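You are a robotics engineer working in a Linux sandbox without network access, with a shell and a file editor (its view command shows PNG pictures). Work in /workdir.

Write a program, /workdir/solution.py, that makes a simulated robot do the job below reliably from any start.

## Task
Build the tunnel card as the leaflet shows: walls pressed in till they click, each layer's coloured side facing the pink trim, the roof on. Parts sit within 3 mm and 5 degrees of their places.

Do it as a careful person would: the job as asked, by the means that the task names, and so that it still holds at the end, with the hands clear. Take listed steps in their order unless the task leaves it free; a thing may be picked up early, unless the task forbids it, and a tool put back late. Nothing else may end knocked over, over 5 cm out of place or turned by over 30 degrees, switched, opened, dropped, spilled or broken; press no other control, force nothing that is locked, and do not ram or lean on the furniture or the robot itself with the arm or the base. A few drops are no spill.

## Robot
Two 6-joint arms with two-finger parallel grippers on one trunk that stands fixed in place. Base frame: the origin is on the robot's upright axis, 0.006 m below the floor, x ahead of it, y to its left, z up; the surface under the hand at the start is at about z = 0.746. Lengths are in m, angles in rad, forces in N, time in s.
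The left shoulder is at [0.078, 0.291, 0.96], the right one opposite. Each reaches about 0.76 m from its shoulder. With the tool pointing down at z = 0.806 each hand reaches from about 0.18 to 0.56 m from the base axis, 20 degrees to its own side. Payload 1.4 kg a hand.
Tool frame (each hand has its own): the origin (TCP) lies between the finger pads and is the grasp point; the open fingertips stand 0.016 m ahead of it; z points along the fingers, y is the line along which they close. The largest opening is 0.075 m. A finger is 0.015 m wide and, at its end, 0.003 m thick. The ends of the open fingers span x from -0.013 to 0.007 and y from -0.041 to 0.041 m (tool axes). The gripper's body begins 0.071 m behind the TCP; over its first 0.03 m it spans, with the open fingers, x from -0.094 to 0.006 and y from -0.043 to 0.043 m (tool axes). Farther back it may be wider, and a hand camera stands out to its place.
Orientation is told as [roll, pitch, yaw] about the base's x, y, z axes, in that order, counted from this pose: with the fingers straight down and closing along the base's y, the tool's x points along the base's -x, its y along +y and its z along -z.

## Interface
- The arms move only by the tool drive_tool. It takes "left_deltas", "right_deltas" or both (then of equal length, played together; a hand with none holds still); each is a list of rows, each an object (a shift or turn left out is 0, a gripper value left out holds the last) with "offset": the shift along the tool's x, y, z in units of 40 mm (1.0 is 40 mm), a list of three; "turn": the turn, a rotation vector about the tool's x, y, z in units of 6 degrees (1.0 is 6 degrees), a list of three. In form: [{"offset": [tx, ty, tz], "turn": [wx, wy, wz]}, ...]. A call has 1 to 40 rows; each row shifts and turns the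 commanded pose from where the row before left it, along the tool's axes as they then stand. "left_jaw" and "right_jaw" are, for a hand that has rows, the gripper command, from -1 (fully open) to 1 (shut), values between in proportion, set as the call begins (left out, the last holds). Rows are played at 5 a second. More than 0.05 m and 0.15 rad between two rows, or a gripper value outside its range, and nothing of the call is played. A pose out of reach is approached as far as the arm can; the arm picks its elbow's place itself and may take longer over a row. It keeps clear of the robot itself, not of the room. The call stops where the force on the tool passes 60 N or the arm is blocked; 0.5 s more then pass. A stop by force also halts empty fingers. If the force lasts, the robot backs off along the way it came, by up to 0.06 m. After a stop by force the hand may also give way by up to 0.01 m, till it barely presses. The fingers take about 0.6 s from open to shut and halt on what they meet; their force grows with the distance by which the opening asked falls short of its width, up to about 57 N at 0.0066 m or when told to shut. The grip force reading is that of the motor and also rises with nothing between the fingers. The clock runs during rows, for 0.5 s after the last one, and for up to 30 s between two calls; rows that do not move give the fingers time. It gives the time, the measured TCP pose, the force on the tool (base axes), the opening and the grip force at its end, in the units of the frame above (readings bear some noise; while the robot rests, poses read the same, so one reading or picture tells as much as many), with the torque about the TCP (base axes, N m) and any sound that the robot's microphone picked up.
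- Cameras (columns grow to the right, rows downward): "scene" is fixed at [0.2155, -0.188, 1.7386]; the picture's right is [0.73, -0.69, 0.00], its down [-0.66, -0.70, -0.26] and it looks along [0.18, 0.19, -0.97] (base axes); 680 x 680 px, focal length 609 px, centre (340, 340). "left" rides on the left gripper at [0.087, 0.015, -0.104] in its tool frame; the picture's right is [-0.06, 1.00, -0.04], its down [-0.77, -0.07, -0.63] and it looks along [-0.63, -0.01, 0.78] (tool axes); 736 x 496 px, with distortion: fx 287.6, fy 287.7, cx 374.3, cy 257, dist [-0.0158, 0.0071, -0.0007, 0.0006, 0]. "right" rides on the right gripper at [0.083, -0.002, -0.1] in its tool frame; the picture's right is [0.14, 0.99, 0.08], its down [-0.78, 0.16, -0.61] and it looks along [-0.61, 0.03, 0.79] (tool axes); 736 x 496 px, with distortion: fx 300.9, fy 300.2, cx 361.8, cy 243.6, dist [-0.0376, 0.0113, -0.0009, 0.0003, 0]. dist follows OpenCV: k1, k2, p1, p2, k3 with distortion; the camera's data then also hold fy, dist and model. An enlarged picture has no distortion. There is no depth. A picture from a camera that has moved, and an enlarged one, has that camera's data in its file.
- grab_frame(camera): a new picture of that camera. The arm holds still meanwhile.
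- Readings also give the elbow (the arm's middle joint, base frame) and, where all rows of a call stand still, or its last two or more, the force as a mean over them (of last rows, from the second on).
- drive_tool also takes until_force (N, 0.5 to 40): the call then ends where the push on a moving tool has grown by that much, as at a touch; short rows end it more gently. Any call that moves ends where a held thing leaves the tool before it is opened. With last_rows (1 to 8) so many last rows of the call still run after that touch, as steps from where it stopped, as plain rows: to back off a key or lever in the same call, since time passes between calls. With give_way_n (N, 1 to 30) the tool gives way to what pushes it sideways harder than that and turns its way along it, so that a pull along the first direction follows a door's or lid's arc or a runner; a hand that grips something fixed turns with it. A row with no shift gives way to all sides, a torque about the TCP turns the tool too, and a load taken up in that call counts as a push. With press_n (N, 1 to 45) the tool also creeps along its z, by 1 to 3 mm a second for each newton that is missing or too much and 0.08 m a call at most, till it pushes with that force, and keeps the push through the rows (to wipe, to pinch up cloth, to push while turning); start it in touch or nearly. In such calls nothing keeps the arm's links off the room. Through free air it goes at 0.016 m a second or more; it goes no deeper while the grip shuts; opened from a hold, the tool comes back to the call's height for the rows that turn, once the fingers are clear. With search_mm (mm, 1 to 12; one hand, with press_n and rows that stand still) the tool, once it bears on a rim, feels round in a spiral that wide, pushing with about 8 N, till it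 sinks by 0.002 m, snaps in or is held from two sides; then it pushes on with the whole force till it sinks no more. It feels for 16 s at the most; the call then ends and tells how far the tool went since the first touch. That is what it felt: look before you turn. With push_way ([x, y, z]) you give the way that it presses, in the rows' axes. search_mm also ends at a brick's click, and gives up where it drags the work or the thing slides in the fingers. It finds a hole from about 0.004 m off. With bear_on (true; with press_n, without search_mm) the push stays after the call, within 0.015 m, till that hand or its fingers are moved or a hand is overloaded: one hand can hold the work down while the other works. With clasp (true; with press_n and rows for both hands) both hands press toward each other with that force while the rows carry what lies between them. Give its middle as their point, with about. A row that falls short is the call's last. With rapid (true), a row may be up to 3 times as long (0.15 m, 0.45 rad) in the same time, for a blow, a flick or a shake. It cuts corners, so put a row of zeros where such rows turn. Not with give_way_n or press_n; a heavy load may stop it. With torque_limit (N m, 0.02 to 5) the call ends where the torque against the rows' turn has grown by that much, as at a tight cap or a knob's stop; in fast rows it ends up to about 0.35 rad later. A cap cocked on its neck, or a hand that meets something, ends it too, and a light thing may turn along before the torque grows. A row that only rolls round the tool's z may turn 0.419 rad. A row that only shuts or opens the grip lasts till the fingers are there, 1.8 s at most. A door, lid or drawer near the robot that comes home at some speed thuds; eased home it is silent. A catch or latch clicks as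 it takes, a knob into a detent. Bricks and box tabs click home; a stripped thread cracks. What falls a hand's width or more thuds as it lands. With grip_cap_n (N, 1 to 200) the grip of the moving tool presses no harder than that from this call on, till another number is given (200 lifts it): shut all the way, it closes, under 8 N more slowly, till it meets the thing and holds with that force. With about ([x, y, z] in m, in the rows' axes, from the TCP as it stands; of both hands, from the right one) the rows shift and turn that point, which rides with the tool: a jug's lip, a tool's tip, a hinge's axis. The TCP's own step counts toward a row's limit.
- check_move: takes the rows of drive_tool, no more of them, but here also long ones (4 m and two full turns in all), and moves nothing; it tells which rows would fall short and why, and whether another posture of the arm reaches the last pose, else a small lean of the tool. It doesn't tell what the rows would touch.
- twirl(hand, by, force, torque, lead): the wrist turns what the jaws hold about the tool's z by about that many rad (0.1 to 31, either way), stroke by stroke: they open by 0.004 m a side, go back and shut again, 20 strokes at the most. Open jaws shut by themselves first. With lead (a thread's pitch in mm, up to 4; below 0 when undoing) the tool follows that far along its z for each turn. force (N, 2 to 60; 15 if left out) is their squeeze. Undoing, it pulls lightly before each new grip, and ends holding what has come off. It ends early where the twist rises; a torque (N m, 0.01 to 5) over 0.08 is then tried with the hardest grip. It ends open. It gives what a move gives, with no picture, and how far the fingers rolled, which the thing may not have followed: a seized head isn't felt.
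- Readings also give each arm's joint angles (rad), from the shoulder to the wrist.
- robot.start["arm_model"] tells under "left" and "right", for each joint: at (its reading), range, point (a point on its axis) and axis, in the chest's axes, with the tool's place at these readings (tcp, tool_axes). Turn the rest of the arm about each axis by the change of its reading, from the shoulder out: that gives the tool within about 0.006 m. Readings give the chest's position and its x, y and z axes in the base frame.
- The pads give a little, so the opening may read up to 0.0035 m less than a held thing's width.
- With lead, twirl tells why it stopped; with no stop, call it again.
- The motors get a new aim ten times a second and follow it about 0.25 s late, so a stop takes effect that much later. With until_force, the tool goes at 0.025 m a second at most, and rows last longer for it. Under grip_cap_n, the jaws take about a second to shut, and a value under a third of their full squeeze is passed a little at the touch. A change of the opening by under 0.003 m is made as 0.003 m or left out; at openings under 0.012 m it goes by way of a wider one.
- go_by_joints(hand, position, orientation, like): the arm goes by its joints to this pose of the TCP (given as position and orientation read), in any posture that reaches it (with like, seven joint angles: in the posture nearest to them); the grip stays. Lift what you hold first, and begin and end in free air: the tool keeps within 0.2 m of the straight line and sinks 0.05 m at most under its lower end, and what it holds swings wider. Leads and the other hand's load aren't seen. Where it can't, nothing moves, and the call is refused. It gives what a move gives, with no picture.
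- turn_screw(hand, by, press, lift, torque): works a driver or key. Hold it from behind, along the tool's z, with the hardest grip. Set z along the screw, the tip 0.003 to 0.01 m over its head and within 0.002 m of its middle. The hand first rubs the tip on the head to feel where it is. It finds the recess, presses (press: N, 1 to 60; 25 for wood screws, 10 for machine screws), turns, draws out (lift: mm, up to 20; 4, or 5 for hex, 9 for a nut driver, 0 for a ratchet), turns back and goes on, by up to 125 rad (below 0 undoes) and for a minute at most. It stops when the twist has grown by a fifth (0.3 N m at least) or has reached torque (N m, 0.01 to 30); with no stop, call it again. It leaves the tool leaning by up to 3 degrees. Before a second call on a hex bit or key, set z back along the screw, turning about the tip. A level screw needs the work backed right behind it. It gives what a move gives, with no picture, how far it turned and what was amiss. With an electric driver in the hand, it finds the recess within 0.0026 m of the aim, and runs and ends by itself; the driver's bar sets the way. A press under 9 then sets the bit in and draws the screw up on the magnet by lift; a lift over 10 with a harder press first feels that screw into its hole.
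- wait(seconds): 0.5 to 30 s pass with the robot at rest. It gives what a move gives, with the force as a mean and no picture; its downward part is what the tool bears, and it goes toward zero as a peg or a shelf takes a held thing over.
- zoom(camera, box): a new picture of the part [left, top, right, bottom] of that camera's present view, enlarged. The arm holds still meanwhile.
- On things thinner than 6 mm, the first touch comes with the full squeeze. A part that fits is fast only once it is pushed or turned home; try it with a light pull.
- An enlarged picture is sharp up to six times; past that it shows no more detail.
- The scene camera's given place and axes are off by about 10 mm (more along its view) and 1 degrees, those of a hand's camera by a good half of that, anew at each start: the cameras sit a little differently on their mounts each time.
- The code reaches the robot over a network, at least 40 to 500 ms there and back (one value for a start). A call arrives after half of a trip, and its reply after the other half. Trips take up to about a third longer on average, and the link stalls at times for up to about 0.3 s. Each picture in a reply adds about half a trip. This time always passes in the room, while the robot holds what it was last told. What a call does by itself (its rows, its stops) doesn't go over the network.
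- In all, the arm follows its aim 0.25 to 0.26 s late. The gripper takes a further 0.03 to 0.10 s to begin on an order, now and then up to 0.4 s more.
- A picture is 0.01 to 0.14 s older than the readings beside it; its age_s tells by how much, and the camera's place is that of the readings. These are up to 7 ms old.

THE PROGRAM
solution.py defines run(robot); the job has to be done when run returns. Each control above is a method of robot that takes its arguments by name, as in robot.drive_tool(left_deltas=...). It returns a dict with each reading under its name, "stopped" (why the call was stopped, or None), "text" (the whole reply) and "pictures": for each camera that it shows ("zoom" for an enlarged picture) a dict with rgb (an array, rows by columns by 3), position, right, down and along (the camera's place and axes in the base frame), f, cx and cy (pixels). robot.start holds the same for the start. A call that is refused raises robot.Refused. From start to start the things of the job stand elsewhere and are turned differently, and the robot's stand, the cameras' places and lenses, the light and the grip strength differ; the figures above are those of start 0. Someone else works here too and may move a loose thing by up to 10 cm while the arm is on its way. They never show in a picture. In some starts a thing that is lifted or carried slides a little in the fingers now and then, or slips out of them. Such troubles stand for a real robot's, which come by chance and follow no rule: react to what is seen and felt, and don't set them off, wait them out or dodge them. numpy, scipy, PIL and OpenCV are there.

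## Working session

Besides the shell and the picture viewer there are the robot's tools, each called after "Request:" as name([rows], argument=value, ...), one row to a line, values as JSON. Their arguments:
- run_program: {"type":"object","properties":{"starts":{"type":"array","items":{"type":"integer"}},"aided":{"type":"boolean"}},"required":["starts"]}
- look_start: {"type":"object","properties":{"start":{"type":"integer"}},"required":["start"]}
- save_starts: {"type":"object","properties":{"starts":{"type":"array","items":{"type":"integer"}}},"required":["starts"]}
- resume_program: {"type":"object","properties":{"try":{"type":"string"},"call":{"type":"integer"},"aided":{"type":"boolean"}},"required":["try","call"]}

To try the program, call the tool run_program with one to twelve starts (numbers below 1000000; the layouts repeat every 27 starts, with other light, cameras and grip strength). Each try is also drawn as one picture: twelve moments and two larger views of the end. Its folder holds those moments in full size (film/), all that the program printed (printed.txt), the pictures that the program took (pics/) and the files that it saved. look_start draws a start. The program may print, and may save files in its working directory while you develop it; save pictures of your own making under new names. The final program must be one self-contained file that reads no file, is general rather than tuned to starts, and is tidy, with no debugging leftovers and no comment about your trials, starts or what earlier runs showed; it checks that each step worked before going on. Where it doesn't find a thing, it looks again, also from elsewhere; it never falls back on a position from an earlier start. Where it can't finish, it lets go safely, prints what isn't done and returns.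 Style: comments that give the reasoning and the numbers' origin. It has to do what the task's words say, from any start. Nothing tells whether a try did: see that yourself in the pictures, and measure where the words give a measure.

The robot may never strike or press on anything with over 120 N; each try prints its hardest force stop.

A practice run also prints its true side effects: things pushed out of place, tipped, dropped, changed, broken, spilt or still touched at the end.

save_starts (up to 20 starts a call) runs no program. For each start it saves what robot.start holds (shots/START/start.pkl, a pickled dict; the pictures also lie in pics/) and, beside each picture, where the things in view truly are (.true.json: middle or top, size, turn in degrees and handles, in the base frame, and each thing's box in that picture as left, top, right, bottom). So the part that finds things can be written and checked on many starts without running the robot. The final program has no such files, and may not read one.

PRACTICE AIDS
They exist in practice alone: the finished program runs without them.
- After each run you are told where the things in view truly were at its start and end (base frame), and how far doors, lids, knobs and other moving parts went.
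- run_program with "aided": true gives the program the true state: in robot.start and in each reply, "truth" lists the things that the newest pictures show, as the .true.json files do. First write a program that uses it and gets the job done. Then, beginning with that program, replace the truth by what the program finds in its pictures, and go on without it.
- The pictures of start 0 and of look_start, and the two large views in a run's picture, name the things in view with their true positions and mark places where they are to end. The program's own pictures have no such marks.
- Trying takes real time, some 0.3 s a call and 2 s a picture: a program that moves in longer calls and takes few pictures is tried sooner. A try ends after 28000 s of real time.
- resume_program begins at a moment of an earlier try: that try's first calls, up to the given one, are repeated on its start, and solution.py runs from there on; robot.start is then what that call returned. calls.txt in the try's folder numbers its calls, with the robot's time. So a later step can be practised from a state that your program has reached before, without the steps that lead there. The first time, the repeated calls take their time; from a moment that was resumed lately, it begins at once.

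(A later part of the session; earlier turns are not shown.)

```bash
cd /workdir && cat src/a_base.py src/b_shapes.py src/c_kit.py src/e_arm.py
```

```text
from collections import namedtuple
from functools import lru_cache
from itertools import permutations, product

import cv2
import numpy as np
from scipy.linalg import block_diag
from scipy.spatial.distance import cdist
from scipy.spatial.transform import Rotation

DEG = np.pi / 180


# ---------------------------------------------------------------------------------------------
# Poses are 4 x 4 matrices. A "step" is six numbers: a shift and a rotation vector.
# ---------------------------------------------------------------------------------------------

def pose(place=(0, 0, 0), turn=(0, 0, 0)):
    """The pose with this origin, turned by a rotation vector or matrix."""
    T = np.eye(4)
    T[:3, :3] = turn if np.ndim(turn) == 2 else cv2.Rodrigues(np.array(turn, float))[0]
    T[:3, 3] = place
    return T


def inverse(T):
    return pose(-T[:3, :3].T @ T[:3, 3], T[:3, :3].T)


def stepped(T, step):
    """T after a step that is given in its own axes."""
    return T @ pose(step[:3], step[3:])


def step_between(A, B):
    D = inverse(A) @ B
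    return np.r_[D[:3, 3], Rotation.from_matrix(D[:3, :3]).as_rotvec()]


def motion(frame, point):
    """The matrix that turns a small step of a frame into shift and turn of a point riding on it."""
    R = frame[:3, :3]
    return np.block([[R, np.cross(R.T, point - frame[:3, 3]).T], [np.zeros((3, 3)), R]])


def between(A, B, pace):
    """Poses on the straight way from A to B, B included; 4 mrad count as one millimetre."""
    step = step_between(A, B)
    count = int(max(np.linalg.norm(step[:3]), 250 * np.linalg.norm(step[3:])) / pace) + 1
    return [stepped(A, step * (i + 1) / count) for i in range(count)]


def scaled(T, factor):
    return pose(T[:3, 3] * factor, T[:3, :3])


def shifted(T, by):
    return pose(T[:3, 3] + by, T[:3, :3])


def turned(T, by):
    return pose(T[:3, 3], pose(turn=by)[:3, :3] @ T[:3, :3])


def carry(T, points):
    return np.asarray(points) @ T[:3, :3].T + T[:3, 3]


def unit(v):
    return v / np.maximum(np.linalg.norm(v, axis=-1, keepdims=True), 1e-12)


class Shape:
    """A rigid part as its sharp edges (to match with pictures) and boxes (what it hides)."""

    def __init__(self):
        self.edges, self.boxes = [], []

    def edge(self, a, b, side_a, side_b, line=False):
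        """An edge with the normals of the two faces that meet in it; or a printed thin line.
        The last column is, for one of many parallel edges, how far along x the next one lies."""
        self.edges.append(np.r_[a, b, side_a, side_b, line, 0])

    def prism(self, outline, low, high, axis=2, ends=(0, 1), sides=True):
        """Edges of an outline (anticlockwise round material) drawn out along an axis."""
        def lift(p, h):
            return np.roll([p[0], p[1], h], axis + 1)
        outline = np.array(outline, float)
        run = unit(np.roll(outline, -1, 0) - outline)
        out = [lift((d[1], -d[0]), 0) for d in run]
        for i, (p, q) in enumerate(zip(outline, np.roll(outline, -1, 0))):
            for end in ends:
                h = (low, high)[end]
                self.edge(lift(p, h), lift(q, h), out[i], lift((0, 0), 2 * end - 1))
            if sides and out[i] @ out[i - 1] < 0.75:
                self.edge(lift(p, low), lift(p, high), out[i], out[i - 1])

    def box(self, x, y, dx, dy, low, high):
        self.boxes.append([x - dx / 2, y - dy / 2, low, x + dx / 2, y + dy / 2, high])

    def done(self):
        self.edges, self.boxes = np.array(self.edges), np.array(self.boxes)
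        # Points on the edges of the box round it, to keep it clear of things when it is carried.
        self.low, self.high = self.edges[:, :3].min(0), self.edges[:, :3].max(0)
        marks = [np.linspace(a, b, int((b - a) / 8) + 2) for a, b in zip(self.low, self.high)]
        grid = np.stack(np.meshgrid(*marks), -1).reshape(-1, 3)
        self.hull = grid[((grid == self.low) | (grid == self.high)).sum(1) >= 2]
        return self


def oblong(x, y, dx, dy):
    return np.array([[-1, -1], [1, -1], [1, 1], [-1, 1]]) * [dx / 2, dy / 2] + [x, y]


UP = np.array([0.0, 0.0, 1.0])


# ---------------------------------------------------------------------------------------------
# The kit, as measured in close-up pictures. Board axes: the origin is the middle of the blue
# top, x points away from the pink trim, y to the robot's left, z up. Kits differ in size but
# not in proportion, so lengths on the board are in the kit's own millimetres (a grid square
# is 20); how long these are is found from the arms' motion.
# ---------------------------------------------------------------------------------------------

BASE_TOP, SLOT_FLOOR, SLOT_X, SLOT_Y = 12, 4, 10, 63      # slots of 51 x 13 for walls of 50 x 12
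WALL_HEIGHT, GROOVE_PITCH = 105, 9.8                      # grooves 3.9 wide for layers 3 thick
LAYER_WIDTH, LAYER_HEIGHT = 121, 90
ROOF_POCKET = 6                                           # how far the roof sinks over the walls
# The leaflet's order, from the rearmost groove forward: name, window and the colour of the band
# along the top of the front (red, green, blue).
LAYERS = [("orange", None, (183, 115, 93)), ("purple", "frame", (90, 66, 136)),
          ("teal", "frame", (32, 94, 99)), ("pink", "frame", (154, 62, 101)),
          ("cream", "oval", (152, 147, 143))]
LAYER_STANDS = [(-85, 190), (0, 190), (90, 190), (-80, -190), (5, -190)]
WALL_STANDS = [(20, 315), (-40, -315)]
ROOF_STAND = (95, -220, 8)
TABLE = -8


def board_shape():
    """The board with its grid and the stands for the parts."""
    s = Shape()
    s.prism(oblong(0, 0, 299.4, 719.6), TABLE, 0, ends=(1,), sides=False)
    for x in range(-140, 141, 20):
        s.edge((x, -350, 0), (x, 350, 0), UP, UP, line=True)
    for y in range(-350, 351, 20):
        s.edge((-140, y, 0), (140, y, 0), UP, UP, line=True)
    blocks = [(*c, 10, 20) for stand in LAYER_STANDS for c in oblong(*stand, 14, 76)]
    blocks += [(*c, 20, 10) for stand in WALL_STANDS for c in oblong(*stand, 27, 23)]
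    for block in blocks:
        s.prism(oblong(*block), 0, 17.6, ends=(1,))
        s.box(*block, 0, 18)
    for y in (-40, 40):
        s.box(ROOF_STAND[0], ROOF_STAND[1] + y, 60, 8, 0, 8)
    return s.done()


def base_shape():
    """A plate with two slots; as it is laid out, its axes are those of the board."""
    s = Shape()
    s.prism(oblong(2, 0, 84, 156), 0, BASE_TOP)
    s.edge((-23.7, -70, BASE_TOP), (-23.7, 70, BASE_TOP), UP, UP)      # the trim's straight side
    s.box(2, 0, 84, 156, 0, SLOT_FLOOR)
    for piece in ((2, 0, 84, 113), (2, 73.75, 84, 8.5), (2, -73.75, 84, 8.5),
                  (-27.75, 0, 24.5, 156), (39.75, 0, 8.5, 156)):
        s.box(*piece, 0, BASE_TOP)
    for y in (-SLOT_Y, SLOT_Y):
        for top in (SLOT_FLOOR, BASE_TOP):
            s.prism(oblong(SLOT_X, y, 51, 13)[::-1], 0, top, ends=(1,), sides=False)
    return s.done()


def wall_shape():
    """Five grooves in either face; the origin is in the middle of its foot."""
    s = Shape()
    face = [(-25, -6)]
    for x in np.arange(-2, 3) * GROOVE_PITCH:
        face += [(x - 1.93, -6), (x - 1.93, -2), (x + 1.93, -2), (x + 1.93, -6)]
    face = np.array(face + [(25, -6)])
    s.prism(np.r_[face, -face], 0, WALL_HEIGHT)
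    for edge in s.edges:
        edge[13] = 3.9 * (edge[2] != edge[5] and abs(edge[0]) < 24)
    s.box(0, 0, 50, 4, 0, WALL_HEIGHT)
    for a, b in zip(face[0::4, 0], face[1::4, 0]):
        s.box((a + b) / 2, 0, b - a, 12, 0, WALL_HEIGHT)
    return s.done()


def layer_shape(window):
    """The coloured side faces -x; the origin is in the middle of its foot."""
    s = Shape()
    y, z = LAYER_WIDTH / 2, LAYER_HEIGHT
    s.prism([(2.5 - y, 0), (y - 2.5, 0), (y, 2.5), (y, z), (-y, z), (-y, 2.5)], -1.47, 1.47, axis=0)
    s.box(0, 0, 2.94, LAYER_WIDTH, 0, z)
    if window == "oval":
        t = -np.arange(32) * np.pi / 16
        s.prism(np.c_[47 * np.cos(t), 46 + 32 * np.sin(t)], -1.47, 1.47, axis=0)
    if window == "frame":
        for x in (-1.47, 1.47):
            for a, b in (((-44, 77), (44, 77)), ((-50.5, 50), (-50.5, 70)), ((50.5, 50), (50.5, 70))):
                s.edge((x, *a), (x, *b), (x, 0, 0), (x, 0, 0))
    return s.done()


def corner_shape(side):
    """The left (1) or right (-1) corner of a layer's foot, with the origin at its tip."""
    s = Shape()
    outline = np.array([(-30, 0), (-2.5, 0), (0, 2.5), (0, 28), (-30, 28)]) * [side, 1]
    s.prism(outline[::side], -1.47, 1.47, axis=0, sides=False)
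    s.edges = [edge for edge in s.edges if edge[7] * side > 0.5 or edge[8] < -0.5]
    s.box(0, -15 * side, 2.94, 30, 0, 28)
    return s.done()


def top_shape():
    """The middle of a layer's top edge, which is where the origin is."""
    s = Shape()
    for side in (-1, 1):
        s.edge((1.47 * side, -16, 0), (1.47 * side, 16, 0), UP, (side, 0, 0))
    s.box(0, 0, 2.94, 32, -12, 0)
    return s.done()


def roof_shape():
    """A frame round a window; the origin is in the middle of its underside."""
    s = Shape()
    s.prism(oblong(0, 0, 59, 150), 0, 12)
    window = np.array([(20.8, 47), (20.8, -47), (17.8, -50), (-17.8, -50)])
    s.prism(np.r_[window, -window], 0, 12, sides=False)
    for side in (-1, 1):
        s.box(side * 25.15, 0, 8.7, 150, 0, 12)
        s.box(0, side * 62.5, 59, 25, 0, 12)
    return s.done()


def finger_shape(opening):
    """The fingers' outline as their own camera sees it (tool axes, true millimetres)."""
    s = Shape()
    outline = np.array([(5.8, 22.8, -47.8), (5.6, 21.5, -44), (5.7, 8.6, -13.5), (5.5, 7.5, -10.3),
                        (5.5, 2.9, 15.5), (6, 1.8, 16.2), (4.7, 0, 16.5), (-5.2, 0, 16.5),
                        (-16.2, 0, 4.7), (-26.1, 0.6, -6.3), (-50, 2.1, -33)])
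    for side in (-1, 1):
        line = (outline + [0, opening / 2, 0]) * [1, side, 1]
        for a, b in zip(line, line[1:]):
            s.edge(a, b, (1, 0, 0), (1, 0, 0))
    return s.done()


# ---------------------------------------------------------------------------------------------
# The arms. Their readings are off by degrees, so each picture of the board from a hand is also
# used to learn where that arm truly is for given readings.
# ---------------------------------------------------------------------------------------------

class Trouble(Exception):
    """A step did not work; the state of things has to be looked at anew."""


# The chain of robot.start["arm_model"], with the upper arm upright, the forearm level and the
# tool pointing down (mm, in the arm's own plane).
SQUARE = np.array([0, 0, 90, 90, 90, 0]) * DEG
PIVOTS = np.array([(60, 0, 919), (80, 0, 960), (80, 0, 1224), (325, 0, 1284), (325, 0, 1210),
                   (325, 0, 1175)], float)
TOOL_DOWN = np.diag([-1.0, 1.0, -1.0])
UPPER_ARM, FOREARM, FOREARM_RISE = 264, np.hypot(245, 60), np.arctan2(60, 245)
# Rough places and masses (kg) of the links, and the sag (rad per N m) that their weight causes.
LINKS = np.array([(80, 0, 1090, 1.4), (210, 0, 1270, 1), (345, 0, 1240, 0.45),
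                  (325, 0, 1190, 0.35), (325, 0, 1130, 0.6)])
SAG = np.array([0, 1, 0.7, 8, 13, 0]) / 1000
# How far each motor falls behind its command (rad per N m), as the readings show under load.
GIVE = np.array([3, 2.6, 2.3, 77, 85, 85]) / 1000


@lru_cache(None)
def hand_balls(opening):
    """Balls (x, y, z, radius; tool axes, true mm) that fill out the fingers and the gripper."""
    balls = []
    for z in (15, 11, 7, 2, -4, -11, -20, -30, -40):
        r = np.interp(z, (-44, -12, 16), (21.5, 8, 2.8)) / 2
        back = np.interp(z, (-45, -35, -20, 16), (-94, -65, -43, -7))
        for x in np.linspace(back + r, 6 - r, int((6 - back) / (2 * r + 2)) + 1):
            balls += [(x, side * (opening / 2 + r), z, r) for side in (-1, 1)]
    wide = max(43, opening / 2 + 24) - 13
    balls += [(x, y, -63, 15) for x in np.linspace(-81, -7, 5) for y in np.linspace(-wide, wide, 5)]
    return np.array(balls + [(-44, 0, z, 31) for z in (-95, -120, -145)] + [(-84, 0, -88, 17)])


class Arm:
    """One arm. Tool poses that go in and out are true poses in board axes."""

    def __init__(self, cell, name):
        self.cell, self.name = cell, name
        self.side = 1 if name == "left" else -1
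        self.axes = np.array([(0, 0, -self.side), (0, 1, 0), (0, 1, 0), (0, 1, 0),
                              (self.side, 0, 0), (0, 0, self.side)], float)
        self.limits = np.delete(cell.robot.start["arm_model"][name]["range"], 2, 0)
        self.mount = inverse(self.reading()) @ camera_pose(cell.robot.start["pictures"][name])
        self.command = self.reading()   # the sum of all rows so far; the tool trails it
        self.trust = 20                 # on how many readings in free air that sum rests
        # Learnt errors: of the arm's foot, the joints' zeros, their sag, and the tool.
        self.errors = np.zeros((4, 6))
        self.rest = np.zeros(6)         # what these leave unexplained in the latest picture
        self.held = self.grasp = None   # a part, and how it was meant to be held
        self.grip = None                # its pose in the tool's axes, as last seen

    # ----- geometry

    def chain(self, q):
        """The tool's pose (robot's base frame, mm) and each link's motion for joint angles."""
        T, links = pose((0, 300 * self.side, 0)), []
        for pivot, axis, angle in zip(PIVOTS, self.axes, q - SQUARE):
            R = cv2.Rodrigues(axis * angle)[0]
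            T = T @ pose(pivot - R @ pivot, R)
            links.append(T)
        links = np.array(links)
        pivots = np.einsum("nij,nj->ni", links[:, :3, :3], PIVOTS) + links[:, :3, 3]
        axes = np.einsum("nij,nj->ni", links[:, :3, :3], self.axes)
        masses = np.einsum("nij,nj->ni", links[1:, :3, :3], LINKS[:, :3]) + links[1:, :3, 3]
        levers = masses[None] - pivots[:, None]
        turning = levers[..., 0] * axes[:, 1:2] - levers[..., 1] * axes[:, :1]
        loads = np.triu(turning, -1) @ LINKS[:, 3] * 9.81e-3
        return T @ pose((281, 0, 1043.7), TOOL_DOWN), pivots, axes, loads

    def solve(self, T):
        """Joint angles (elbow up) for a tool pose, and the millimetres of reach to spare."""
        wrist = carry(T, (-44, 0, -166.3)) - (60, 300 * self.side, 960)
        heading = np.arctan2(wrist[1], wrist[0])
        out = np.array([np.cos(heading), np.sin(heading), 0])
        x, y, z = T[:3, :3].T
        lean, pitch = np.arcsin(z[1] * out[0] - z[0] * out[1]), np.arctan2(z @ out, -z[2])
        r, h = wrist @ out - 20 - 74 * np.sin(pitch), wrist[2] + 74 * np.cos(pitch)
        bend = (r * r + h * h - UPPER_ARM ** 2 - FOREARM ** 2) / (2 * UPPER_ARM * FOREARM)
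        bend = np.arccos(np.clip(bend, -1, 1))
        lift = np.arctan2(r, h) - np.arctan2(FOREARM * np.sin(bend),
                                             UPPER_ARM + FOREARM * np.cos(bend))
        inward = -out * np.cos(pitch) - UP * np.sin(pitch)
        q = [-self.side * heading, lift, bend + FOREARM_RISE,
             np.pi - pitch - lift - bend - FOREARM_RISE, np.pi / 2 + self.side * lean,
             self.side * np.arctan2(y @ inward, x @ inward)]
        return np.array(q), UPPER_ARM + FOREARM - np.hypot(r, h)

    def reading(self):
        state = self.cell.state
        R = Rotation.from_euler("xyz", state[self.name + "_orientation"]).as_matrix()
        return pose(np.array(state[self.name + "_position"]) * 1000, R @ TOOL_DOWN)

    def opening(self):
        return self.cell.state[self.name + "_opening"] * 1000

    def pushed(self):
        """Whether the hand rests on something. In free air, friction feigns up to 14 N sideways,
        but under 4 N upward and 0.2 N m."""
        force, torque = (self.cell.state[self.name + key] for key in ("_force", "_wrist_torque"))
        return force[2] > 6.5 or np.linalg.norm(force) > 20 or np.linalg.norm(torque) > 0.6

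    def sighted(self):
        return any(arm is self for arm, _, _ in self.cell.sightings)

    def foot(self):
        """The robot's base frame as this arm has it, in board axes and true millimetres."""
        shoulder = pose((60, 300 * self.side, 960))
        return stepped(self.cell.stand @ shoulder, self.errors[0]) @ inverse(shoulder)

    def joint_errors(self, q):
        return self.errors[1] + (SAG + self.errors[2]) * self.chain(q)[3]

    def tool(self):
        """Where the tool is now."""
        q = self.solve(self.reading())[0]
        T = self.foot() @ self.chain(q + self.joint_errors(q))[0]
        return scaled(stepped(T, self.errors[3] + self.rest), 1 / self.cell.scale)

    def joints_for(self, T):
        """The joint readings at which the tool is at T, and how freely the arm gets there: the
        reach to spare in mm, where a joint 0.01 rad from its limit counts as 1.5 mm."""
        T = scaled(T, self.cell.scale) @ inverse(stepped(np.eye(4), self.errors[3] + self.rest))
        q, spare = self.solve(inverse(self.foot()) @ T)
        q = q - self.joint_errors(q - self.errors[1])
        return q, min(spare, 150 * np.r_[q - self.limits[:, 0], self.limits[:, 1] - q].min())

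    def camera(self, T=None):
        return (self.tool() if T is None else T) @ scaled(self.mount, 1 / self.cell.scale)

    def hand(self, T, opening):
        """Centres and radii of balls that fill out the hand and its camera with the tool at T."""
        # The housing's radius is 21 mm; so far from the fingertips it strays more than they do.
        housing = carry(self.mount, (0, 0, -16))
        stalk = np.linspace((-15, 0, housing[2]), housing, 7)
        hand = np.r_[hand_balls(round(opening)), np.c_[stalk, [9] * 6 + [27]]] / self.cell.scale
        return carry(T, hand[:, :3]), hand[:, 3]

    def balls(self, T=None, opening=None):
        """The same for the whole arm; as it stands now, unless told otherwise."""
        T = self.tool() if T is None else T
        centres, radii = self.hand(T, self.opening() if opening is None else opening)
        pivots = self.chain(self.joints_for(T)[0])[1]
        limbs = np.r_[np.linspace(*pivots[1:3], 6), np.linspace(*pivots[2:4], 7), pivots[4:5]]
        return (np.r_[centres, carry(self.foot(), limbs) / self.cell.scale],
                np.r_[radii, [45] * 13, 60])

    # ----- moving

    def drive(self, steps, opening=None):
        call = {self.name + "_deltas": [{"offset": (step[:3] / 40).tolist(),
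                                         "turn": (step[3:] / (6 * DEG)).tolist()} for step in steps]}
        if opening is not None:
            call[self.name + "_jaw"] = float(np.clip(1 - opening / 37.5, -1, 1))
        reply = self.cell.note(self.cell.robot.drive_tool(**call))
        for step in steps:
            self.command = stepped(self.command, step)
        if reply["stopped"] or "out of reach" in reply["text"]:
            self.command, self.trust = self.reading(), 0
        if reply["stopped"]:
            raise Trouble(f"the {self.name} arm was {reply['stopped']}")

    def arrive(self):
        """After a move through free air, the tool lies within 6 mm and a degree of its command.
        Where the robot has cut a move short, this is how the sum of the rows is set right."""
        if self.pushed():
            raise Trouble(f"the {self.name} hand has run into something")
        lag = step_between(self.command, self.reading())
        self.trust = 1 + self.trust * (np.linalg.norm(lag * [1, 1, 1, 250, 250, 250]) < 10)
        self.command = stepped(self.command, lag / self.trust)

    def set_jaws(self, opening):
        self.drive(np.zeros((4, 6)), opening)

    def follow(self, aims, start, opening=None):
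        """Drive through these poses, given as readings, counting the rows from the start pose."""
        aims = [start] + [T for A, B in zip([start] + aims, aims) for T in between(A, B, 36)]
        steps = [step_between(A, B) for A, B in zip(aims, aims[1:])]
        for first in range(0, len(steps), 39):
            self.drive(steps[first:first + 39] + [np.zeros(6)], opening)

    def move(self, *poses, pace=30, nudge=False, opening=None):
        """Drive the tool through these poses, at so many mm a row; it ends about 2 mm off.
        A nudge adds the way from here to there to the command, and so keeps earlier corrections."""
        aims = [self.chain(np.clip(self.joints_for(T)[0], *(self.limits + (0.01, -0.01)).T))[0]
                for A, B in zip((self.tool(), *poses), poses) for T in between(A, B, pace)]
        self.follow(aims, self.reading() if nudge else self.command, opening)

    def bear_down(self, T, point, forces):
        """With the tool stopped at T, push straight down through a point with each of these
        forces in turn. The wrist is thirty times as soft as the shoulder, so a command straight
        down would push sideways too; each joint is sent as far ahead as it will give.
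        Tells how far from T the tool has got."""
        q = self.joints_for(T)[0]
        pivots, axes = self.chain(q + self.joint_errors(q))[1:3]
        levers = np.cross(axes, pivots - carry(inverse(self.foot()), point * self.cell.scale))
        loads = np.outer(forces, levers[:, 2] / 1000)
        self.follow([self.chain(q + (GIVE + SAG) * load)[0] for load in loads], self.command)
        return np.linalg.norm((self.reading() - self.chain(q + SAG * loads[-1])[0])[:3, 3])

    def settle(self, T, within=1.3):
        """The soft joints stop short or go too far, so what is left is driven again."""
        for _ in range(4):
            step = step_between(self.tool(), T)
            if np.linalg.norm(step * [1, 1, 1, 60, 60, 60]) < within or self.pushed():
                return
            self.move(stepped(self.tool(), 0.8 * step), nudge=True)


def camera_pose(data):
    R = Rotation.from_matrix(np.c_[data["right"], data["down"], data["along"]]).as_matrix()
    return pose(np.array(data["position"]) * 1000, R)


def pointing(tilt, towards, flip=False):
    """Tool axes with the fingers tilted from straight down towards a compass direction (degrees
    from x). The camera trails below the fingers, or with flip it rides above them."""
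    R = Rotation.from_euler("ZY", (towards, -tilt), degrees=True).as_matrix() @ TOOL_DOWN
    return R * [-1, -1, 1] if flip else R
```

```bash
cd /workdir && cat src/f_cell.py src/g_find.py src/h_plan.py
```

```text
class Cell:
    """The robot and what it knows of the board and the things on it."""

    def __init__(self, robot):
        self.robot, self.state = robot, robot.start
        self.random = np.random.default_rng(0)
        # Till it is seen, the board is taken to lie in the middle of both arms' reach.
        self.stand, self.scale = inverse(pose((460, 0, 750))), 0.96
        self.arms = [Arm(self, "left"), Arm(self, "right")]
        self.board = Body(np.eye(4), board_shape(), "board")
        self.base = Body(np.eye(4), base_shape(), "base")
        self.parts, self.clicks = [], 0
        self.drawn = False              # whether the board has been drawn nearer
        self.sightings = []             # (arm, joint readings, its camera's pose as seen)

    def note(self, reply):
        self.state = reply
        self.clicks += "snap" in reply["text"] or "click" in reply["text"]
        for arm in self.arms:
            if arm.held:
                arm.held.T = arm.tool() @ arm.grip
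        return reply

    def other(self, arm):
        return self.arms[arm is self.arms[0]]

    def bodies(self):
        return [self.board, self.base] + self.parts

    def built(self):
        return [part for part in self.parts if part.placed]

    def seat(self, part):
        """Where the part is to end. Layers and roof go in at the walls' tops, which may lean."""
        T = self.base.T @ part.place
        walls = [wall for wall in self.built() if wall.kind == "wall"]
        if part.kind == "wall" or len(walls) < 2:
            return T
        left, right = (carry(inverse(self.base.T) @ wall.T, WALL_HEIGHT * UP) for wall in walls)
        x, y = (left + right)[:2] / 2 - (SLOT_X, 0)
        return stepped(T, (x, y, 0, 0, 0, (right[0] - left[0]) / (2 * SLOT_Y)))

    # ----- learning the arms' errors

    def calibrate(self):
        """Fit the board's place, the kit's size and both arms' errors to all sightings."""
        # How large each may be: the board lies level; the joints' zeros are off by degrees.
        arm_slack = [3, 3, 3, .006, .006, .006, .02, .02, .02, .05, .05, .05,
                     1e-6, .001, .001, .004, .004, 1e-6, 1, 1, 1, .005, .005, .005]
        slack = np.r_[0.05, 300, 300, 30, 0.002, 0.002, 0.3, arm_slack, arm_slack]
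        noise = np.array([0.6, 0.6, 0.6, 0.003, 0.003, 0.003])
        for _ in range(2):
            J, misses = (np.array(x) / noise[:, None] for x in
                         zip(*(self.sighting_error(*s) for s in self.sightings)))
            level = Rotation.from_matrix(self.stand[:3, :3]).as_rotvec()[:2]
            now = np.r_[self.scale - 0.96, 0, 0, self.stand[2, 3] + 750, level, 0,
                        np.ravel([arm.errors for arm in self.arms])]
            weight = np.ones(len(J))
            for _ in range(4):
                A, b = (J * weight[:, None, None]).reshape(-1, len(slack)), misses.ravel()
                step = np.linalg.solve(A.T @ J.reshape(A.shape) + np.diag(slack ** -2),
                                       A.T @ b - now / slack ** 2)
                weight = 1 / (1 + ((misses[..., 0] - J @ step) ** 2).mean(1) / 4)
            self.scale += step[0]
            self.stand = stepped(np.eye(4), step[1:7]) @ self.stand
            for arm, change in zip(self.arms, step[7:].reshape(2, 4, 6)):
                arm.errors += change

    def sighting_error(self, arm, q, camera):
        """How the modelled tool moves with each unknown, and how far it is from the seen one."""
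        foot = arm.foot()
        T, pivots, axes, loads = arm.chain(q + arm.joint_errors(q))
        T, pivots, axes = stepped(foot @ T, arm.errors[3]), carry(foot, pivots), axes @ foot[:3, :3].T
        joints = np.r_[np.cross(axes, T[:3, 3] - pivots).T, axes.T]
        own = np.c_[motion(foot @ pose((60, 300 * arm.side, 960)), T[:3, 3]),
                    joints, joints * loads, motion(T, T[:3, 3])]
        J = np.c_[np.r_[-camera[:3, 3], 0, 0, 0], motion(np.eye(4), T[:3, 3]),
                  own * (arm is self.arms[0]), own * (arm is self.arms[1])]
        step = step_between(T, scaled(camera, self.scale) @ inverse(arm.mount))
        return J, (step.reshape(2, 3) @ T[:3, :3].T).reshape(6, 1)

    def learn(self, arm, view):
        """Take in where a picture has shown the arm's camera to be."""
        q = arm.solve(arm.reading())[0]
        self.sightings = [s for s in self.sightings
                          if s[0] is not arm or np.abs(s[1] - q).max() > 0.05]
        self.sightings.append((arm, q, view.T))
        kept = self.other(arm).camera()
        self.calibrate()
        self.pin(arm, view.T)
        if self.other(arm).sighted():
            self.pin(self.other(arm), kept)

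    def pin(self, arm, camera):
        arm.rest = np.zeros(6)
        seen = scaled(camera, self.scale) @ inverse(arm.mount)
        arm.rest = step_between(scaled(arm.tool(), self.scale), seen)

    # ----- pictures

    def photograph(self, camera, T, points=None):
        """A picture from a camera that is at T; enlarged, if it need only show these points."""
        if points is None:
            view = View(T, self.robot.grab_frame(camera=camera)["pictures"][camera])
        else:
            whole = View(T, self.robot.start["pictures"][camera])
            uv = np.clip(whole.project(carry(inverse(T), points)), 0, whole.size)
            half = whole.size / 2 * np.clip(((np.ptp(uv, axis=0) + 20) / whole.size).max(), 0.2, 1)
            middle = np.clip((uv.min(0) + uv.max(0)) / 2, half, whole.size - half)
            box = [int(v) for v in (*(middle - half), *(middle + half))]
            view = View(T, self.robot.zoom(camera=camera, box=box)["pictures"]["zoom"])
        for arm in self.arms:
            view.cover(*arm.balls())
        return view

    def find_board(self, view, mm, degrees):
        """Place a camera whose pose is only roughly known. Gives the share of edges found."""
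        start, results = view.T, [(0, view.T)]
        while len(results) < 7 and results[-1][0] < 0.8:
            view.T = start
            place_by_colour(view, self.bodies(), mm, degrees, self.random)
            view.expect(view.T, 20, 5)
            found = fit([view], self.bodies(), [self.board, self.base], [view], WIDE)
            results.append((found[self.board], view.T))
        found, view.T = best(results)
        return found

    def find_parts(self, view):
        """The same for a picture that shows little of the board: by all that stands on it."""
        resting = [body for body in self.bodies() if all(body is not arm.held for arm in self.arms)]
        start, results = view.T, [(0, view.T)]
        while len(results) < 40 and results[-1][0] < 0.72:
            step = self.random.normal(size=6) * [5, 5, 5, 0.01, 0.01, 0.01]
            view.expect(stepped(start, step), 8, 1.5)
            results.append((fit([view], self.bodies(), resting, [view], WIDE)["all"], view.T))
        LOG('  by parts', np.sort([r[0] for r in results])[-8:])  # DEV
        found, view.T = best(results)
        return found

    def glance(self, arm):
        """A picture from a hand, with its camera placed by what is in it. A true fit finds over
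        0.65 of the edges; one that is a grid square off, under 0.56."""
        view = self.photograph(arm.name, arm.camera())
        if arm.sighted():
            means = (lambda: fit([view], self.bodies(), [self.board], [view])[self.board],
                     lambda: self.find_board(view, 10, 2), lambda: self.find_parts(view))
        else:
            slack = ((25, 25, 15), 3) if self.sightings else ((45, 70, 20), (3, 3, 6))
            means = (lambda: self.find_board(view, *slack),)
        for place in means:
            view.expect(arm.camera(), 2, 0.5)
            found = place()
            LOG('glance' if found > 0.62 else '  wide', arm.name, found, SIX(inverse(arm.camera()) @ view.T), self.scale)  # DEV
            if found > 0.62:
                view.sure = True
                self.learn(arm, view)
                return view
        view.T = arm.camera()
        return view

    def calibrate_mount(self, arm):
        """The camera's given place is some millimetres off; the fingers in its picture tell how."""
        view = View(np.eye(4), self.robot.grab_frame(camera=arm.name)["pictures"][arm.name])
        fingers = Body(np.eye(4), finger_shape(arm.opening()))
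        fingers.expect(inverse(arm.mount), 6, 0.6)
        search(fingers, [view], [], self.random)
        found = fit([view], [], [fingers], [fingers], (4, 3, 2, 1.5))[fingers]
        LOG('mount', arm.name, found, step_between(fingers.expected, fingers.T) / [1, 1, 1, DEG, DEG, DEG])  # DEV
        if found > 0.75:
            arm.mount = inverse(fingers.T)
        return found > 0.75

    # ----- keeping clear

    def clearance(self, arm, T, opening=None, ignore=(), beside=None, grip=None):
        """The least gap between the hand at T, with what it holds, and all else. The other arm,
        given as balls, is kept 15 mm farther off than things are."""
        centres, radii = arm.balls(T, opening)
        if grip is not None:
            part, G = grip
            hull = carry(T @ G, part.shape.hull)
            centres, radii = np.r_[centres, hull], np.r_[radii, np.zeros(len(hull))]
            ignore = (*ignore, part)
        x, z = centres[:, 0], centres[:, 2]
        # The leaflet stands at least 15 mm behind the board and leans back by over 25 degrees.
        gaps = [z - radii, (165 - x) * 0.9 + z * 0.42 - radii]
        for body in self.bodies():
            if body not in ignore:
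                p, boxes = carry(inverse(body.T), centres)[:, None], body.shape.boxes
                outside = np.maximum(np.maximum(boxes[:, :3] - p, p - boxes[:, 3:]), 0)
                gaps.append(np.sqrt((outside ** 2).sum(2).min(1)) - radii)
        if beside is not None:
            gaps.append((cdist(centres, beside[0]) - beside[1]).min(1) - radii - 15)
        return np.min(gaps)

    def travel(self, arm, goal, opening=None):
        """Move to a pose by a way that is in reach and clear of everything."""
        start, beside = arm.tool(), self.other(arm).balls()
        grip = (arm.held, arm.grip) if arm.held else None
        widths = [arm.opening()] + ([] if opening is None else [opening])

        def room(T):
            return min(self.clearance(arm, T, w, beside=beside, grip=grip) for w in widths)

        # Less than the gap asked for is kept only close to an end that itself has less.
        ends = [(T[:3, 3], room(T), arm.joints_for(T)[1]) for T in (start, goal)]

        def free(A, B, keep):
            for T in between(A, B, 10):
                need = min(keep, *(gap - 1 + keep / 100 * np.linalg.norm(T[:3, 3] - p)
                                   for p, gap, _ in ends))
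                if arm.joints_for(T)[1] < min(4, *(e[2] - 1 for e in ends)) or room(T) < need:
                    return False
            return True

        for keep, way in self.ways(arm, start, goal):
            if all(free(A, B, keep) for A, B in zip([start] + way, way + [goal])):
                LOG('travel', arm.name, keep, len(way), goal[:3, 3])  # DEV
                arm.move(*way, goal, pace=18 if arm.held else 30, opening=opening)
                return arm.arrive()
        raise Trouble(f"no free way for the {arm.name} arm")

    def ways(self, arm, start, goal):
        """The gap to keep and the poses to pass: none, then over the top, then ever wider
        detours. The wider gap allows for a part that slides down in the fingers."""
        for keep in (24, 12):
            yield keep, []
            for back, up in product((0, 40, 80), (0, 20, 45, 80, 120)):
                z = max(start[2, 3], goal[2, 3]) + up
                yield keep, [shifted(T, (-back, 0, z - T[2, 3])) for T in (start, goal)]
        q = (arm.joints_for(start)[0] + arm.joints_for(goal)[0]) / 2
        middle = scaled(arm.foot() @ arm.chain(q)[0], 1 / self.scale)
        for spread in np.linspace(0, 1, 150):
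            a, b, c = self.random.normal((-30, 20 * arm.side, 50), 50, (3, 3)) * spread
            yield 12, [shifted(start, a * [0.4, 0.4, 1]), shifted(middle, 1.5 * b),
                       shifted(goal, c * [0.4, 0.4, 1])]


# ---------------------------------------------------------------------------------------------
# Finding the board and the parts
# ---------------------------------------------------------------------------------------------

def viewpoint(arm, target, distance, tilt, towards):
    """The tool pose from which the target is seen 20 degrees off the fingers' direction, that
    is in the middle of the half of the picture that the fingers leave free."""
    T = pose(turn=pointing(tilt, towards))
    sight = T[:3, :3] @ (-np.sin(20 * DEG), 0, np.cos(20 * DEG))
    return shifted(T, np.array(target) - distance * sight - arm.camera(T)[:3, 3])


def look_from(cell, arm, target, distance, tilt, towards, room=25):
    """Go to the free viewpoint nearest to the one wished for, and take a picture. If the board
    is not made out in it, other viewpoints are tried."""
    beside, tried = cell.other(arm).balls(), []
    changes = cell.random.normal(size=(400, 3)) * np.linspace(0, 3, 400)[:, None]
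    for change in sorted(changes, key=np.linalg.norm):
        # From more than 70 degrees to the side the layers are seen only edge on.
        wish = (distance, tilt, towards) + change * (25, 8, 12)
        T = viewpoint(arm, target, *wish[:2], np.clip(wish[2], -70, 70))
        new = len(tried) < 4 and all(np.linalg.norm(change - old) > 2 for old in tried)
        if new and arm.joints_for(T)[1] > 12 and cell.clearance(arm, T, 75, beside=beside) > room:
            cell.travel(arm, T, 75)
            view = cell.glance(arm)
            if view.sure:
                return view
            tried.append(change)
    raise Trouble(f"the {arm.name} arm finds no view of the board")


def park(cell, arm):
    """Draw the arm back to its own side, out of the other one's way."""
    T = pose((270, 300 * arm.side, 990), pointing(10, -30 * arm.side))
    cell.travel(arm, scaled(arm.foot() @ T, 1 / cell.scale))


class Part(Body):
    """A part to be built in. place: its pose on the base. rim: how far above that place its foot
    meets the rim that it has to pass. turns: the turns that leave it looking the same."""

    def __init__(self, kind, name, stand, place):
        shape, grasps, self.rim, self.play = {
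            "wall": (wall_shape(), wall_grasps(), BASE_TOP - SLOT_FLOOR, (0.5, 0.5)),
            "layer": (layer_shape(None), layer_grasps(), SLOT_FLOOR + WALL_HEIGHT - BASE_TOP, (0.45, 1.2)),
            "roof": (roof_shape(), roof_grasps(), ROOF_POCKET, (0.6, 0.6))}[kind]
        super().__init__(pose(stand), shape, name)
        self.kind, self.grasps, self.place = kind, grasps, pose(place)
        self.placed, self.clicked, self.setbacks = False, False, 0
        self.arm = None                 # the arm that held it last
        self.turns = [np.eye(4)] + [HALF_TURN] * (kind != "layer")


def look_around(cell):
    """Pictures of each half of the board from several sides. From these alone it is worked out
    where the board lies and how the arms err."""
    cell.sightings, views = [], {}
    for arm in cell.arms:
        park(cell, arm)
    for arm in cell.arms:
        s = arm.side
        views[s] = [look_from(cell, arm, (x, y * s, 0), distance, tilt, towards * s, room)
                    for x, y, distance, tilt, towards, room in
                    ((-20, 80, 430, 15, -30, 110), (0, 200, 380, 5, 0, 90), (0, 30, 360, 25, -70, 70),
                     (0, 280, 350, 20, 20, 60), (40, 200, 340, 15, -45, 50))]
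        park(cell, arm)
    return views


def survey(cell):
    """Find the board and the parts on it, and put these in the leaflet's order."""
    walls = [Part("wall", name, (*stand, 0), (SLOT_X, SLOT_Y * np.sign(stand[1]), SLOT_FLOOR))
             for name, stand in zip(("left wall", "right wall"), WALL_STANDS)]
    layers = [Part("layer", "layer", (*stand, 0), (SLOT_X, 0, BASE_TOP)) for stand in LAYER_STANDS]
    roof = Part("roof", "roof", ROOF_STAND, (SLOT_X, 0, SLOT_FLOOR + WALL_HEIGHT - ROOF_POCKET))
    cell.parts = walls + layers + [roof]
    for arm in cell.arms:
        # Dark fingers may not stand out from what lies behind them; then from another place.
        if not cell.calibrate_mount(arm):
            park(cell, arm)
            cell.calibrate_mount(arm)
    views = look_around(cell)
    for part in cell.parts:
        seen = views[np.sign(part.T[1, 3])]
        if part.kind == "layer":
            still_there(cell, part, seen)
        else:
            hunt(part, seen[1:], cell.bodies(), *all_round([part.T], 50, 48 if part is roof else 18))
    # Light and cameras shift the colours, so the five are matched with the leaflet as a whole.
    faces = {layer: face_colour(cell, layer, views[1] + views[-1]) for layer in layers}
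    layers = max(permutations(layers), key=lambda order: sum(
        unit(faces[layer]) @ unit(colour) for layer, (_, _, colour) in zip(order, LAYERS)))
    for groove, (layer, (name, window, _)) in enumerate(zip(layers, LAYERS)):
        LOG('colour', name, faces[layer], layer.T[:2, 3])  # DEV
        layer.name, layer.shape = name + " layer", layer_shape(window)
        layer.place[0, 3] += GROOVE_PITCH * (2 - groove)
    cell.parts = [*walls, *layers, roof]
    SNAP('survey', views[1] + views[-1], cell.bodies())  # DEV


def seek(cell, part):
    """Look for a part that is not where it was."""
    x, y = part.T[:2, 3]
    arm = cell.arms[int(y < 0)]
    views = [look_from(cell, arm, (x, y, 0), 360, tilt, towards * arm.side, 70)
             for tilt, towards in ((5, 0), (20, 20), (20, -50))]
    part.T = shifted(levelled(part.T), 8 * UP * (part.kind == "roof"))
    # Walls and layers look alike, so the edges of the other parts are left out of the pictures.
    known = [body for body in cell.bodies() if body is not part]
    for view in views:
        points = np.vstack([carry(b.T, edge_points(b, view, known, gap=2)[0]) for b in known[1:]])
        view.cover(points, np.full(len(points), 1.5))
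    found = hunt(part, views, cell.bodies(), *all_round([part.T], 100, 48))
    SNAP('hunted ' + part.name, views, cell.bodies())  # DEV
    if found < 0.6: raise ValueError('lost')  # DEV
    if found < 0.6:
        raise Trouble(f"the {part.name} is not to be found")


def face_colour(cell, layer, views):
    """The colour of the band above the layer's window, on the side towards the robot."""
    points = carry(layer.T, list(product([-1.6], range(-50, 51, 4), (82, 85))))
    samples = [np.ones((1, 3))]
    for view in views:
        at, eye = view.pixel(view.project(carry(inverse(view.T), points))), view.T[:3, 3]
        facing = unit(points - eye) @ layer.T[:3, 0] > 0.25
        samples.append(view.rgb[at][facing & ~hidden(points, eye, cell.bodies()) & (view.usable[at] > 0)])
    return np.median(np.vstack(samples), axis=0)


def still_there(cell, part, views):
    """Measure a part anew where it was last seen at rest. A layer may lean in its stand."""
    start, results = part.T, []
    for lean in (0, -2, 2, -4, 4) if part.kind == "layer" else (0,):
        slack = ((0.4, 1.5, 0.3), (0.2, 1.5, 0.3)) if part.kind == "layer" else ((1.5, 1.5, 0.4), (0.5, 0.5, 1))
        part.expect(start @ pose(turn=(0, lean * DEG, 0)), *slack)
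        results.append((locate(part, views, cell.bodies(), cell.random), part.T))
    found, part.T = best([(0.55, start)] + results)
    SNAP('there ' + part.name, views, cell.bodies())  # DEV
    return found > 0.55


def measure_tunnel(cell, views):
    """Find where the base has crept or been pushed to, with all that is built on it."""
    base, shape = cell.base, Shape()
    shape.edges, shape.boxes = list(base.shape.edges), list(base.shape.boxes)
    for part in cell.built():
        place = np.tile(part.place[:3, 3], 2)
        shape.boxes += list(part.shape.boxes + place)
        if part.kind == "wall":
            shape.edges += list(part.shape.edges + np.r_[place, np.zeros(8)])
    tunnel = Body(base.T, shape.done(), "tunnel")
    bodies = [cell.board, tunnel] + [part for part in cell.parts if not part.placed]
    tunnel.expect(levelled(base.T), (2, 2, 0.2), (0.1, 0.1, 1))
    if locate(tunnel, views, bodies, cell.random, 0.72) < 0.5 \
            and hunt(tunnel, views, bodies, *all_round([levelled(base.T)], 100, 30)) < 0.5:
        SNAP('no tunnel', views, cell.bodies())  # DEV
        raise Trouble("the base is not to be seen")
    moved = tunnel.T @ inverse(base.T)
    for body in [base] + cell.built():
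        body.T = moved @ body.T


def levelled(T):
    """The nearest pose that lies flat on the board."""
    return pose(T[:3, 3] * [1, 1, 0], UP * np.arctan2(T[1, 0], T[0, 0]))


def refine(cell, views, part):
    """Adjust cameras, base, walls and this part together: how they lie to each other then
    comes out to about 0.2 mm, better than where any of them is."""
    walls = [wall for wall in cell.built() if wall.kind == "wall"]
    cell.base.expect(levelled(cell.base.T), (2, 2, 0.2), (0.1, 0.1, 1))
    for wall in walls:
        wall.expect(cell.seat(wall), 0.3, 0.3)
    for view in views:
        view.expect(view.T, 1, 0.3)
    things = [cell.base, *walls, part]
    return fit(views, cell.bodies(), [cell.board] + things, views + things, NARROW)[part]


# ---------------------------------------------------------------------------------------------
# Choosing grasps. The board lies at the edge of the arms' reach, so the tool has to be tilted,
# and a part that one hand can take may have to be put in by the other.
# ---------------------------------------------------------------------------------------------

# T: the tool in the part's axes. width: what lies between the fingers. cost: how much worse than
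# an upright grasp at the middle it is; costs are added up over a plan.
Grasp = namedtuple("Grasp", "T width cost")
HALF_TURN = pose(turn=UP * np.pi)
LIFT = 28       # takes a part out of its stand, which is 18 high, even if the arm trails


def wall_grasps():
    return [Grasp(pose((x, 0, 86), pointing(tilt, 0)), 12, tilt / 10 - x / 8)
            for tilt in range(0, 66, 5) for x in (-2, -12)]


def layer_grasps():
    """By the band above the window, with the tool tilted within the layer's plane."""
    return [Grasp(pose((0, y * side, 81), pointing(tilt, -90 * side)), 3,
                  abs(tilt) / 20 + (y / 35) ** 2 + (tilt < 0) + (y * tilt < 0))
            for side in (1, -1) for tilt in range(-38, 75, 8) for y in range(-51, 52, 17)]


def roof_grasps():
    """Across its width; or, where that is out of reach, by an end, with a finger in the window."""
    across = [Grasp(pose((0, y * side, z), pointing(tilt, -90 * side)), 59,
                    abs(tilt) / 20 + (y / 40) ** 2 + (z - 11) / 2 + (tilt < 0))
              for side in (1, -1) for tilt in range(-32, 57, 8) for y in range(-60, 61, 20)
              for z in (11, 13) if y * tilt >= 0]
    ends = [Grasp(pose((-tilt / 3, y, z), pointing(tilt, 0)), 25, 5 + tilt / 20 + (z - 11) / 2)
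            for y in (-62.5, 62.5) for tilt in range(0, 49, 8) for z in (13, 18)]
    return across + ends


def gape(grasp):
    """The opening with which to come at a part."""
    return min(grasp.width + 20, 75)


def effort(cell, arm, poses, opening, **others):
    """A cost that grows as reach or room get tight at any of these tool poses."""
    reach = min(arm.joints_for(T)[1] for T in poses)
    if reach < 3:
        return np.inf
    room = min(cell.clearance(arm, T, opening, **others) for T in poses)
    return 40 / reach + 8 / room if room > 1.2 else np.inf


def approach(T):
    """From where the hand comes to a grasp: half from above, half along its fingers."""
    return shifted(T, 30 * (UP - T[:3, 2]))


def ways_to_take(cell, part):
    """Cost, arm, grasp and the part's pose for each way to take the part."""
    ways = []
    for arm, grasp, turn in product(cell.arms, part.grasps, part.turns):
        T = part.T @ turn @ grasp.T
        cost = effort(cell, arm, [T, shifted(T, LIFT * UP), approach(T)], gape(grasp))
        ways.append((cost, arm, grasp, part.T @ turn))
    return [way for way in ways if way[0] < np.inf]


def effort_to_put(cell, arm, part, grasp):
    """From above its opening down to its seat or, for a layer, to where it may jam."""
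    poses = [shifted(cell.seat(part), height * UP) @ grasp.T
             for height in (part.rim + 16, max(part.rim - 45, 0))]
    return effort(cell, arm, poses, grasp.width + 8, ignore=[part]) + grasp.cost


def meeting_place(cell, part, giver, given, taker, grasp):
    """A pose of the part, in free air, at which one hand can take it from the other."""
    beside = giver.hand(given.T, given.width + 12)
    centres, radii = taker.hand(grasp.T, gape(grasp))
    if (cdist(centres, beside[0]) - beside[1] - radii[:, None]).min() < 8:
        return None
    places = []
    for step in cell.random.normal((-70, 0, 150, 0, -0.2, 0), (60, 70, 25, .2, .25, .25), (150, 6)):
        P = pose(step[:3], step[3:])
        reach = min(arm.joints_for(T)[1] for arm, g in ((giver, given), (taker, grasp))
                    for T in (P @ g.T, approach(P @ g.T)))
        places.append((min(reach, 40) - 20 * np.linalg.norm(step[3:]), P))
    for merit, P in sorted(places, key=lambda place: -place[0])[:30]:
        if merit > 5 and min(cell.clearance(arm, P @ g.T, gape(g), grip=(part, inverse(g.T)))
                             for arm, g in ((giver, given), (taker, grasp))) > 25:
            return P
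    return None


def plan(cell, part):
    """The least cost, that way to take the part, and a handover (pose, new grasp) if needed."""
    takes = ways_to_take(cell, part)
    plans = [(way[0] + effort_to_put(cell, way[1], part, way[2]), way, None) for way in takes]
    if min([cost for cost, _, _ in plans], default=np.inf) > 14:
        puts = [(effort_to_put(cell, arm, part, grasp), arm, grasp)
                for arm, grasp in product(cell.arms, part.grasps)]
        plans += [(way[0] + way[2].cost / 2 + cost + 6, way, grasp)
                  for way in takes for cost, arm, grasp in puts if arm is not way[1]]
    # After a setback, chance has a say, so that the same thing is not tried over and over.
    plans.sort(key=lambda entry: entry[0] + part.setbacks * cell.random.normal())
    for cost, way, grasp in plans:
        if cost == np.inf:
            break
        arm = way[1]
        place = None if grasp is None else meeting_place(cell, part, arm, way[2], cell.other(arm), grasp)
        if grasp is None or place is not None:
            LOG('plan', part.name, cost, arm.name, GR(way[2].T), *(('HAND', GR(grasp.T), SIX(place)) if grasp else ()))  # DEV
            return cost, way[1:], grasp and (place, grasp)
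    return np.inf, None, None
```

```bash
cd /workdir && cat dev/b4.py; echo ------; cat dev/bh.py; echo ------; cat dev/b3.py; echo -----; cat dev/ed.py; echo ----; cat dev/sum.py | head -60; cat build.py
```

```text
from bh import *
def hanging(pinch):
    sizes = {(1,0):1,(0,1):2.5,(2,0):2,(1,1):2,(0,2):2,(3,0):1,(2,1):1.5,(1,2):1.5,(0,3):1}
    return lambda y, z: [s*((y-pinch[1])/70)**i*((z-pinch[2])/70)**j for (i,j),s in sizes.items()]
p=np.array([(0,60.5,0),(0,-60.5,0)])
def one(o):
    cell,arm,views,seen=case(o); part=arm.held; flat=arm.tool()@arm.grip; t=time.time(); sc=[]
    lib.LOG=lambda *a:sc.append(a[2])
    part.expect(flat,(4,.5,4),(.5,2,.5),inverse(arm.grip),hanging(inverse(arm.grip)[:3,3]))
    f0=locate(part,views,cell.bodies(),cell.random,0.88,6); f=refine(cell,views,part)
    M=inverse(mouth(cell,part)); near=int(carry(inverse(flat), arm.camera()[:3, 3])[1] < 0); k=[near,1-near]
    return (o,f,part.bend,(carry(M@seen,p)-p)[k],(carry(M@part.T,part.bent(p))-p)[k],(carry(M@flat,p)-p)[k],'zoom' in views[0].src,sc[0],time.time()-t)
if __name__=='__main__': pickle.dump([one(o) for o in W[int(sys.argv[1])*285:][:285]],open('/tmp/b2_%s.pkl'%sys.argv[1],'wb'))
------
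from snap import *
from lib import *
import truth
lib.LOG=lambda *a:None; lib.SNAP=lambda *a:None
W=pickle.load(open('/tmp/w.pkl','rb')); st0=truth.start(0); _c={}
class R: start=st0
def case(o):
    run,i,call=o[:3]
    if run not in _c: _c.clear(); _c[run]=(records(run+'/snaps.pkl'),dict(records(run+'/states.pkl')),records(run+'/calls.pkl'))
    S,ST,C=_c[run]; cell=Cell(R); s=ST[call]
    for a,b in zip(s['arms'],ST[call-1]['arms']): a['held']=b['held']
    RESTORE(cell,s); cell.state=[c[3] for c in C if c[0]<call and c[1]=='drive_tool'][-1]
    arm=next(a for a in cell.arms if a.held); views,_=restore(run,S[i]); seen=arm.held.T
    arm.held.T=arm.tool()@ST[call-1]['arms'][cell.arms.index(arm)]['grip']; hold(arm,arm.held,arm.grasp)
    return cell,arm,views,seen
def name(o): return '%s %d %s %.2f %.2f %s%s'%(o[0][14:].replace('start',''),o[2],o[3],o[4],o[5],'p' if o[6] else '-','I' if o[7] else '-')
------
from common import *
D=pickle.load(open('/tmp/b2_0.pkl','rb'))+pickle.load(open('/tmp/b2_1.pkl','rb'))
P=lambda x:np.percentile(x,[0,2,10,50,90,98,100],axis=0).T
for t,sel in (('glance',lambda d:not d[6]),('zoom before',lambda d:d[6] and not d[0][6]),('in',lambda d:d[0][7])):
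    E=[d for d in D if sel(d)]; print(t,len(E),'bend share',P([d[1] for d in E]),'flat',P([d[0][4] for d in E]))
    print('  new-flat x',*P([(d[4]-d[5])[:,0] for d in E])); print('  new-old x',*P([(d[4]-d[3])[:,0] for d in E]))
    if t=='in':
        for k,n in ((3,'old'),(4,'new'),(5,'flat')): print(n,*P([d[k][:,0] for d in E]))
np.set_printoptions(precision=1)
for d in D:
    o=d[0]
    if abs((d[4]-d[3])[:,0]).max()>1.2 or d[1]<.7: print(o[0][14:].replace('start',''),o[2],o[3],'z' if d[6] else 'g','I' if o[7] else '','flat',o[4],'old %.2f new %.2f'%(o[5],d[1]),'c%.0f'%(d[2]@d[2]),(d[3]-d[5])[:,0],(d[4]-d[5])[:,0],(d[7]*100).astype(int))
-----
def sub(p,old,new,cnt=1):
    p='/workdir/src/'+p; s=open(p).read(); assert old in s,(p,old); open(p,'w').write(s.replace(old,new,cnt))
def cut(p,a,b,new):
    p='/workdir/src/'+p; s=open(p).read(); i=s.index(a); j=s.index(b,i+1) if b else len(s); open(p,'w').write(s[:i]+new+s[j:])
----
# sum.py 018 : one block per start
import sys,glob,re
for d in sorted(glob.glob('/workdir/runs/%s*'%(sys.argv[1].replace('_','_start'))),key=lambda d:int(d.split('start')[1])):
    out=[]
    try: L=open(d+'/log.txt').read().split('\n')
    except FileNotFoundError: continue
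    for l in L:
        w=l.replace('[',' ').replace(']',' ').split()
        if len(w)<4: continue
        n=w[3][:3]
        if w[2]=='IN': out.append(n+':'+w[-1])
        elif w[2]=='CAUGHT': out.append('caught%.0f'%float(w[-1]))
        elif w[2]=='TROUBLE': out.append('!%s<%s>'%(w[0],' '.join(w[4:11])))
        elif w[2]=='wide': out.append('wide%s(%s)'%(w[0],w[4]))
        elif w[2]=='watch':
            i=w.index('slid'); v=[float(x) for x in w[i+1:i+7]]; f=float(w[i-7])
            if sum(x*x for x in v[:3])>7 or max(map(abs,v[3:]))>1.5 or f<.66: out.append('w%s(%.2f %s)'%(w[0],f,' '.join('%.0f'%x for x in v)))
        elif w[2]=='PLACED':
            i=w.index('base'); f=float(w[i-7]); v=[float(x) for x in w[i-6:i]]
            if f<.66 or max(map(abs,v))>1.2: out.append('p%s(%.2f %s)'%(w[0],f,' '.join('%.1f'%x for x in v)))
        elif w[2]=='PRESSED': out.append('P%s/%.0f/%s'%(w[-3],float(w[-2]),w[-1]))
        elif w[2]=='LOOSEN': out.append('loosen')
        elif w[2]=='Traceback': out.append('EXC'+w[0])
        elif 'thud' in l: out.append('thud'+w[0])
    print(d.split('start')[1],*out)
import sys,re,glob
# build.py final | dev [extra files]
mode=sys.argv[1]; files=sorted(glob.glob('/workdir/src/*.py')); s=''
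for f in files:
    s+=open(f).read()
    if f.endswith('a_base.py') and mode!='final': s+=open('/workdir/dev/log.py').read()
if mode=='final': s=''.join(l for l in s.splitlines(True) if not l.rstrip().endswith('# DEV'))
for f in sys.argv[2:]: s+='\n'+open(f).read()
open('/workdir/solution.py' if mode!='lib' else '/workdir/dev/lib.py','w').write(s); compile(s,'solution.py','exec')
```

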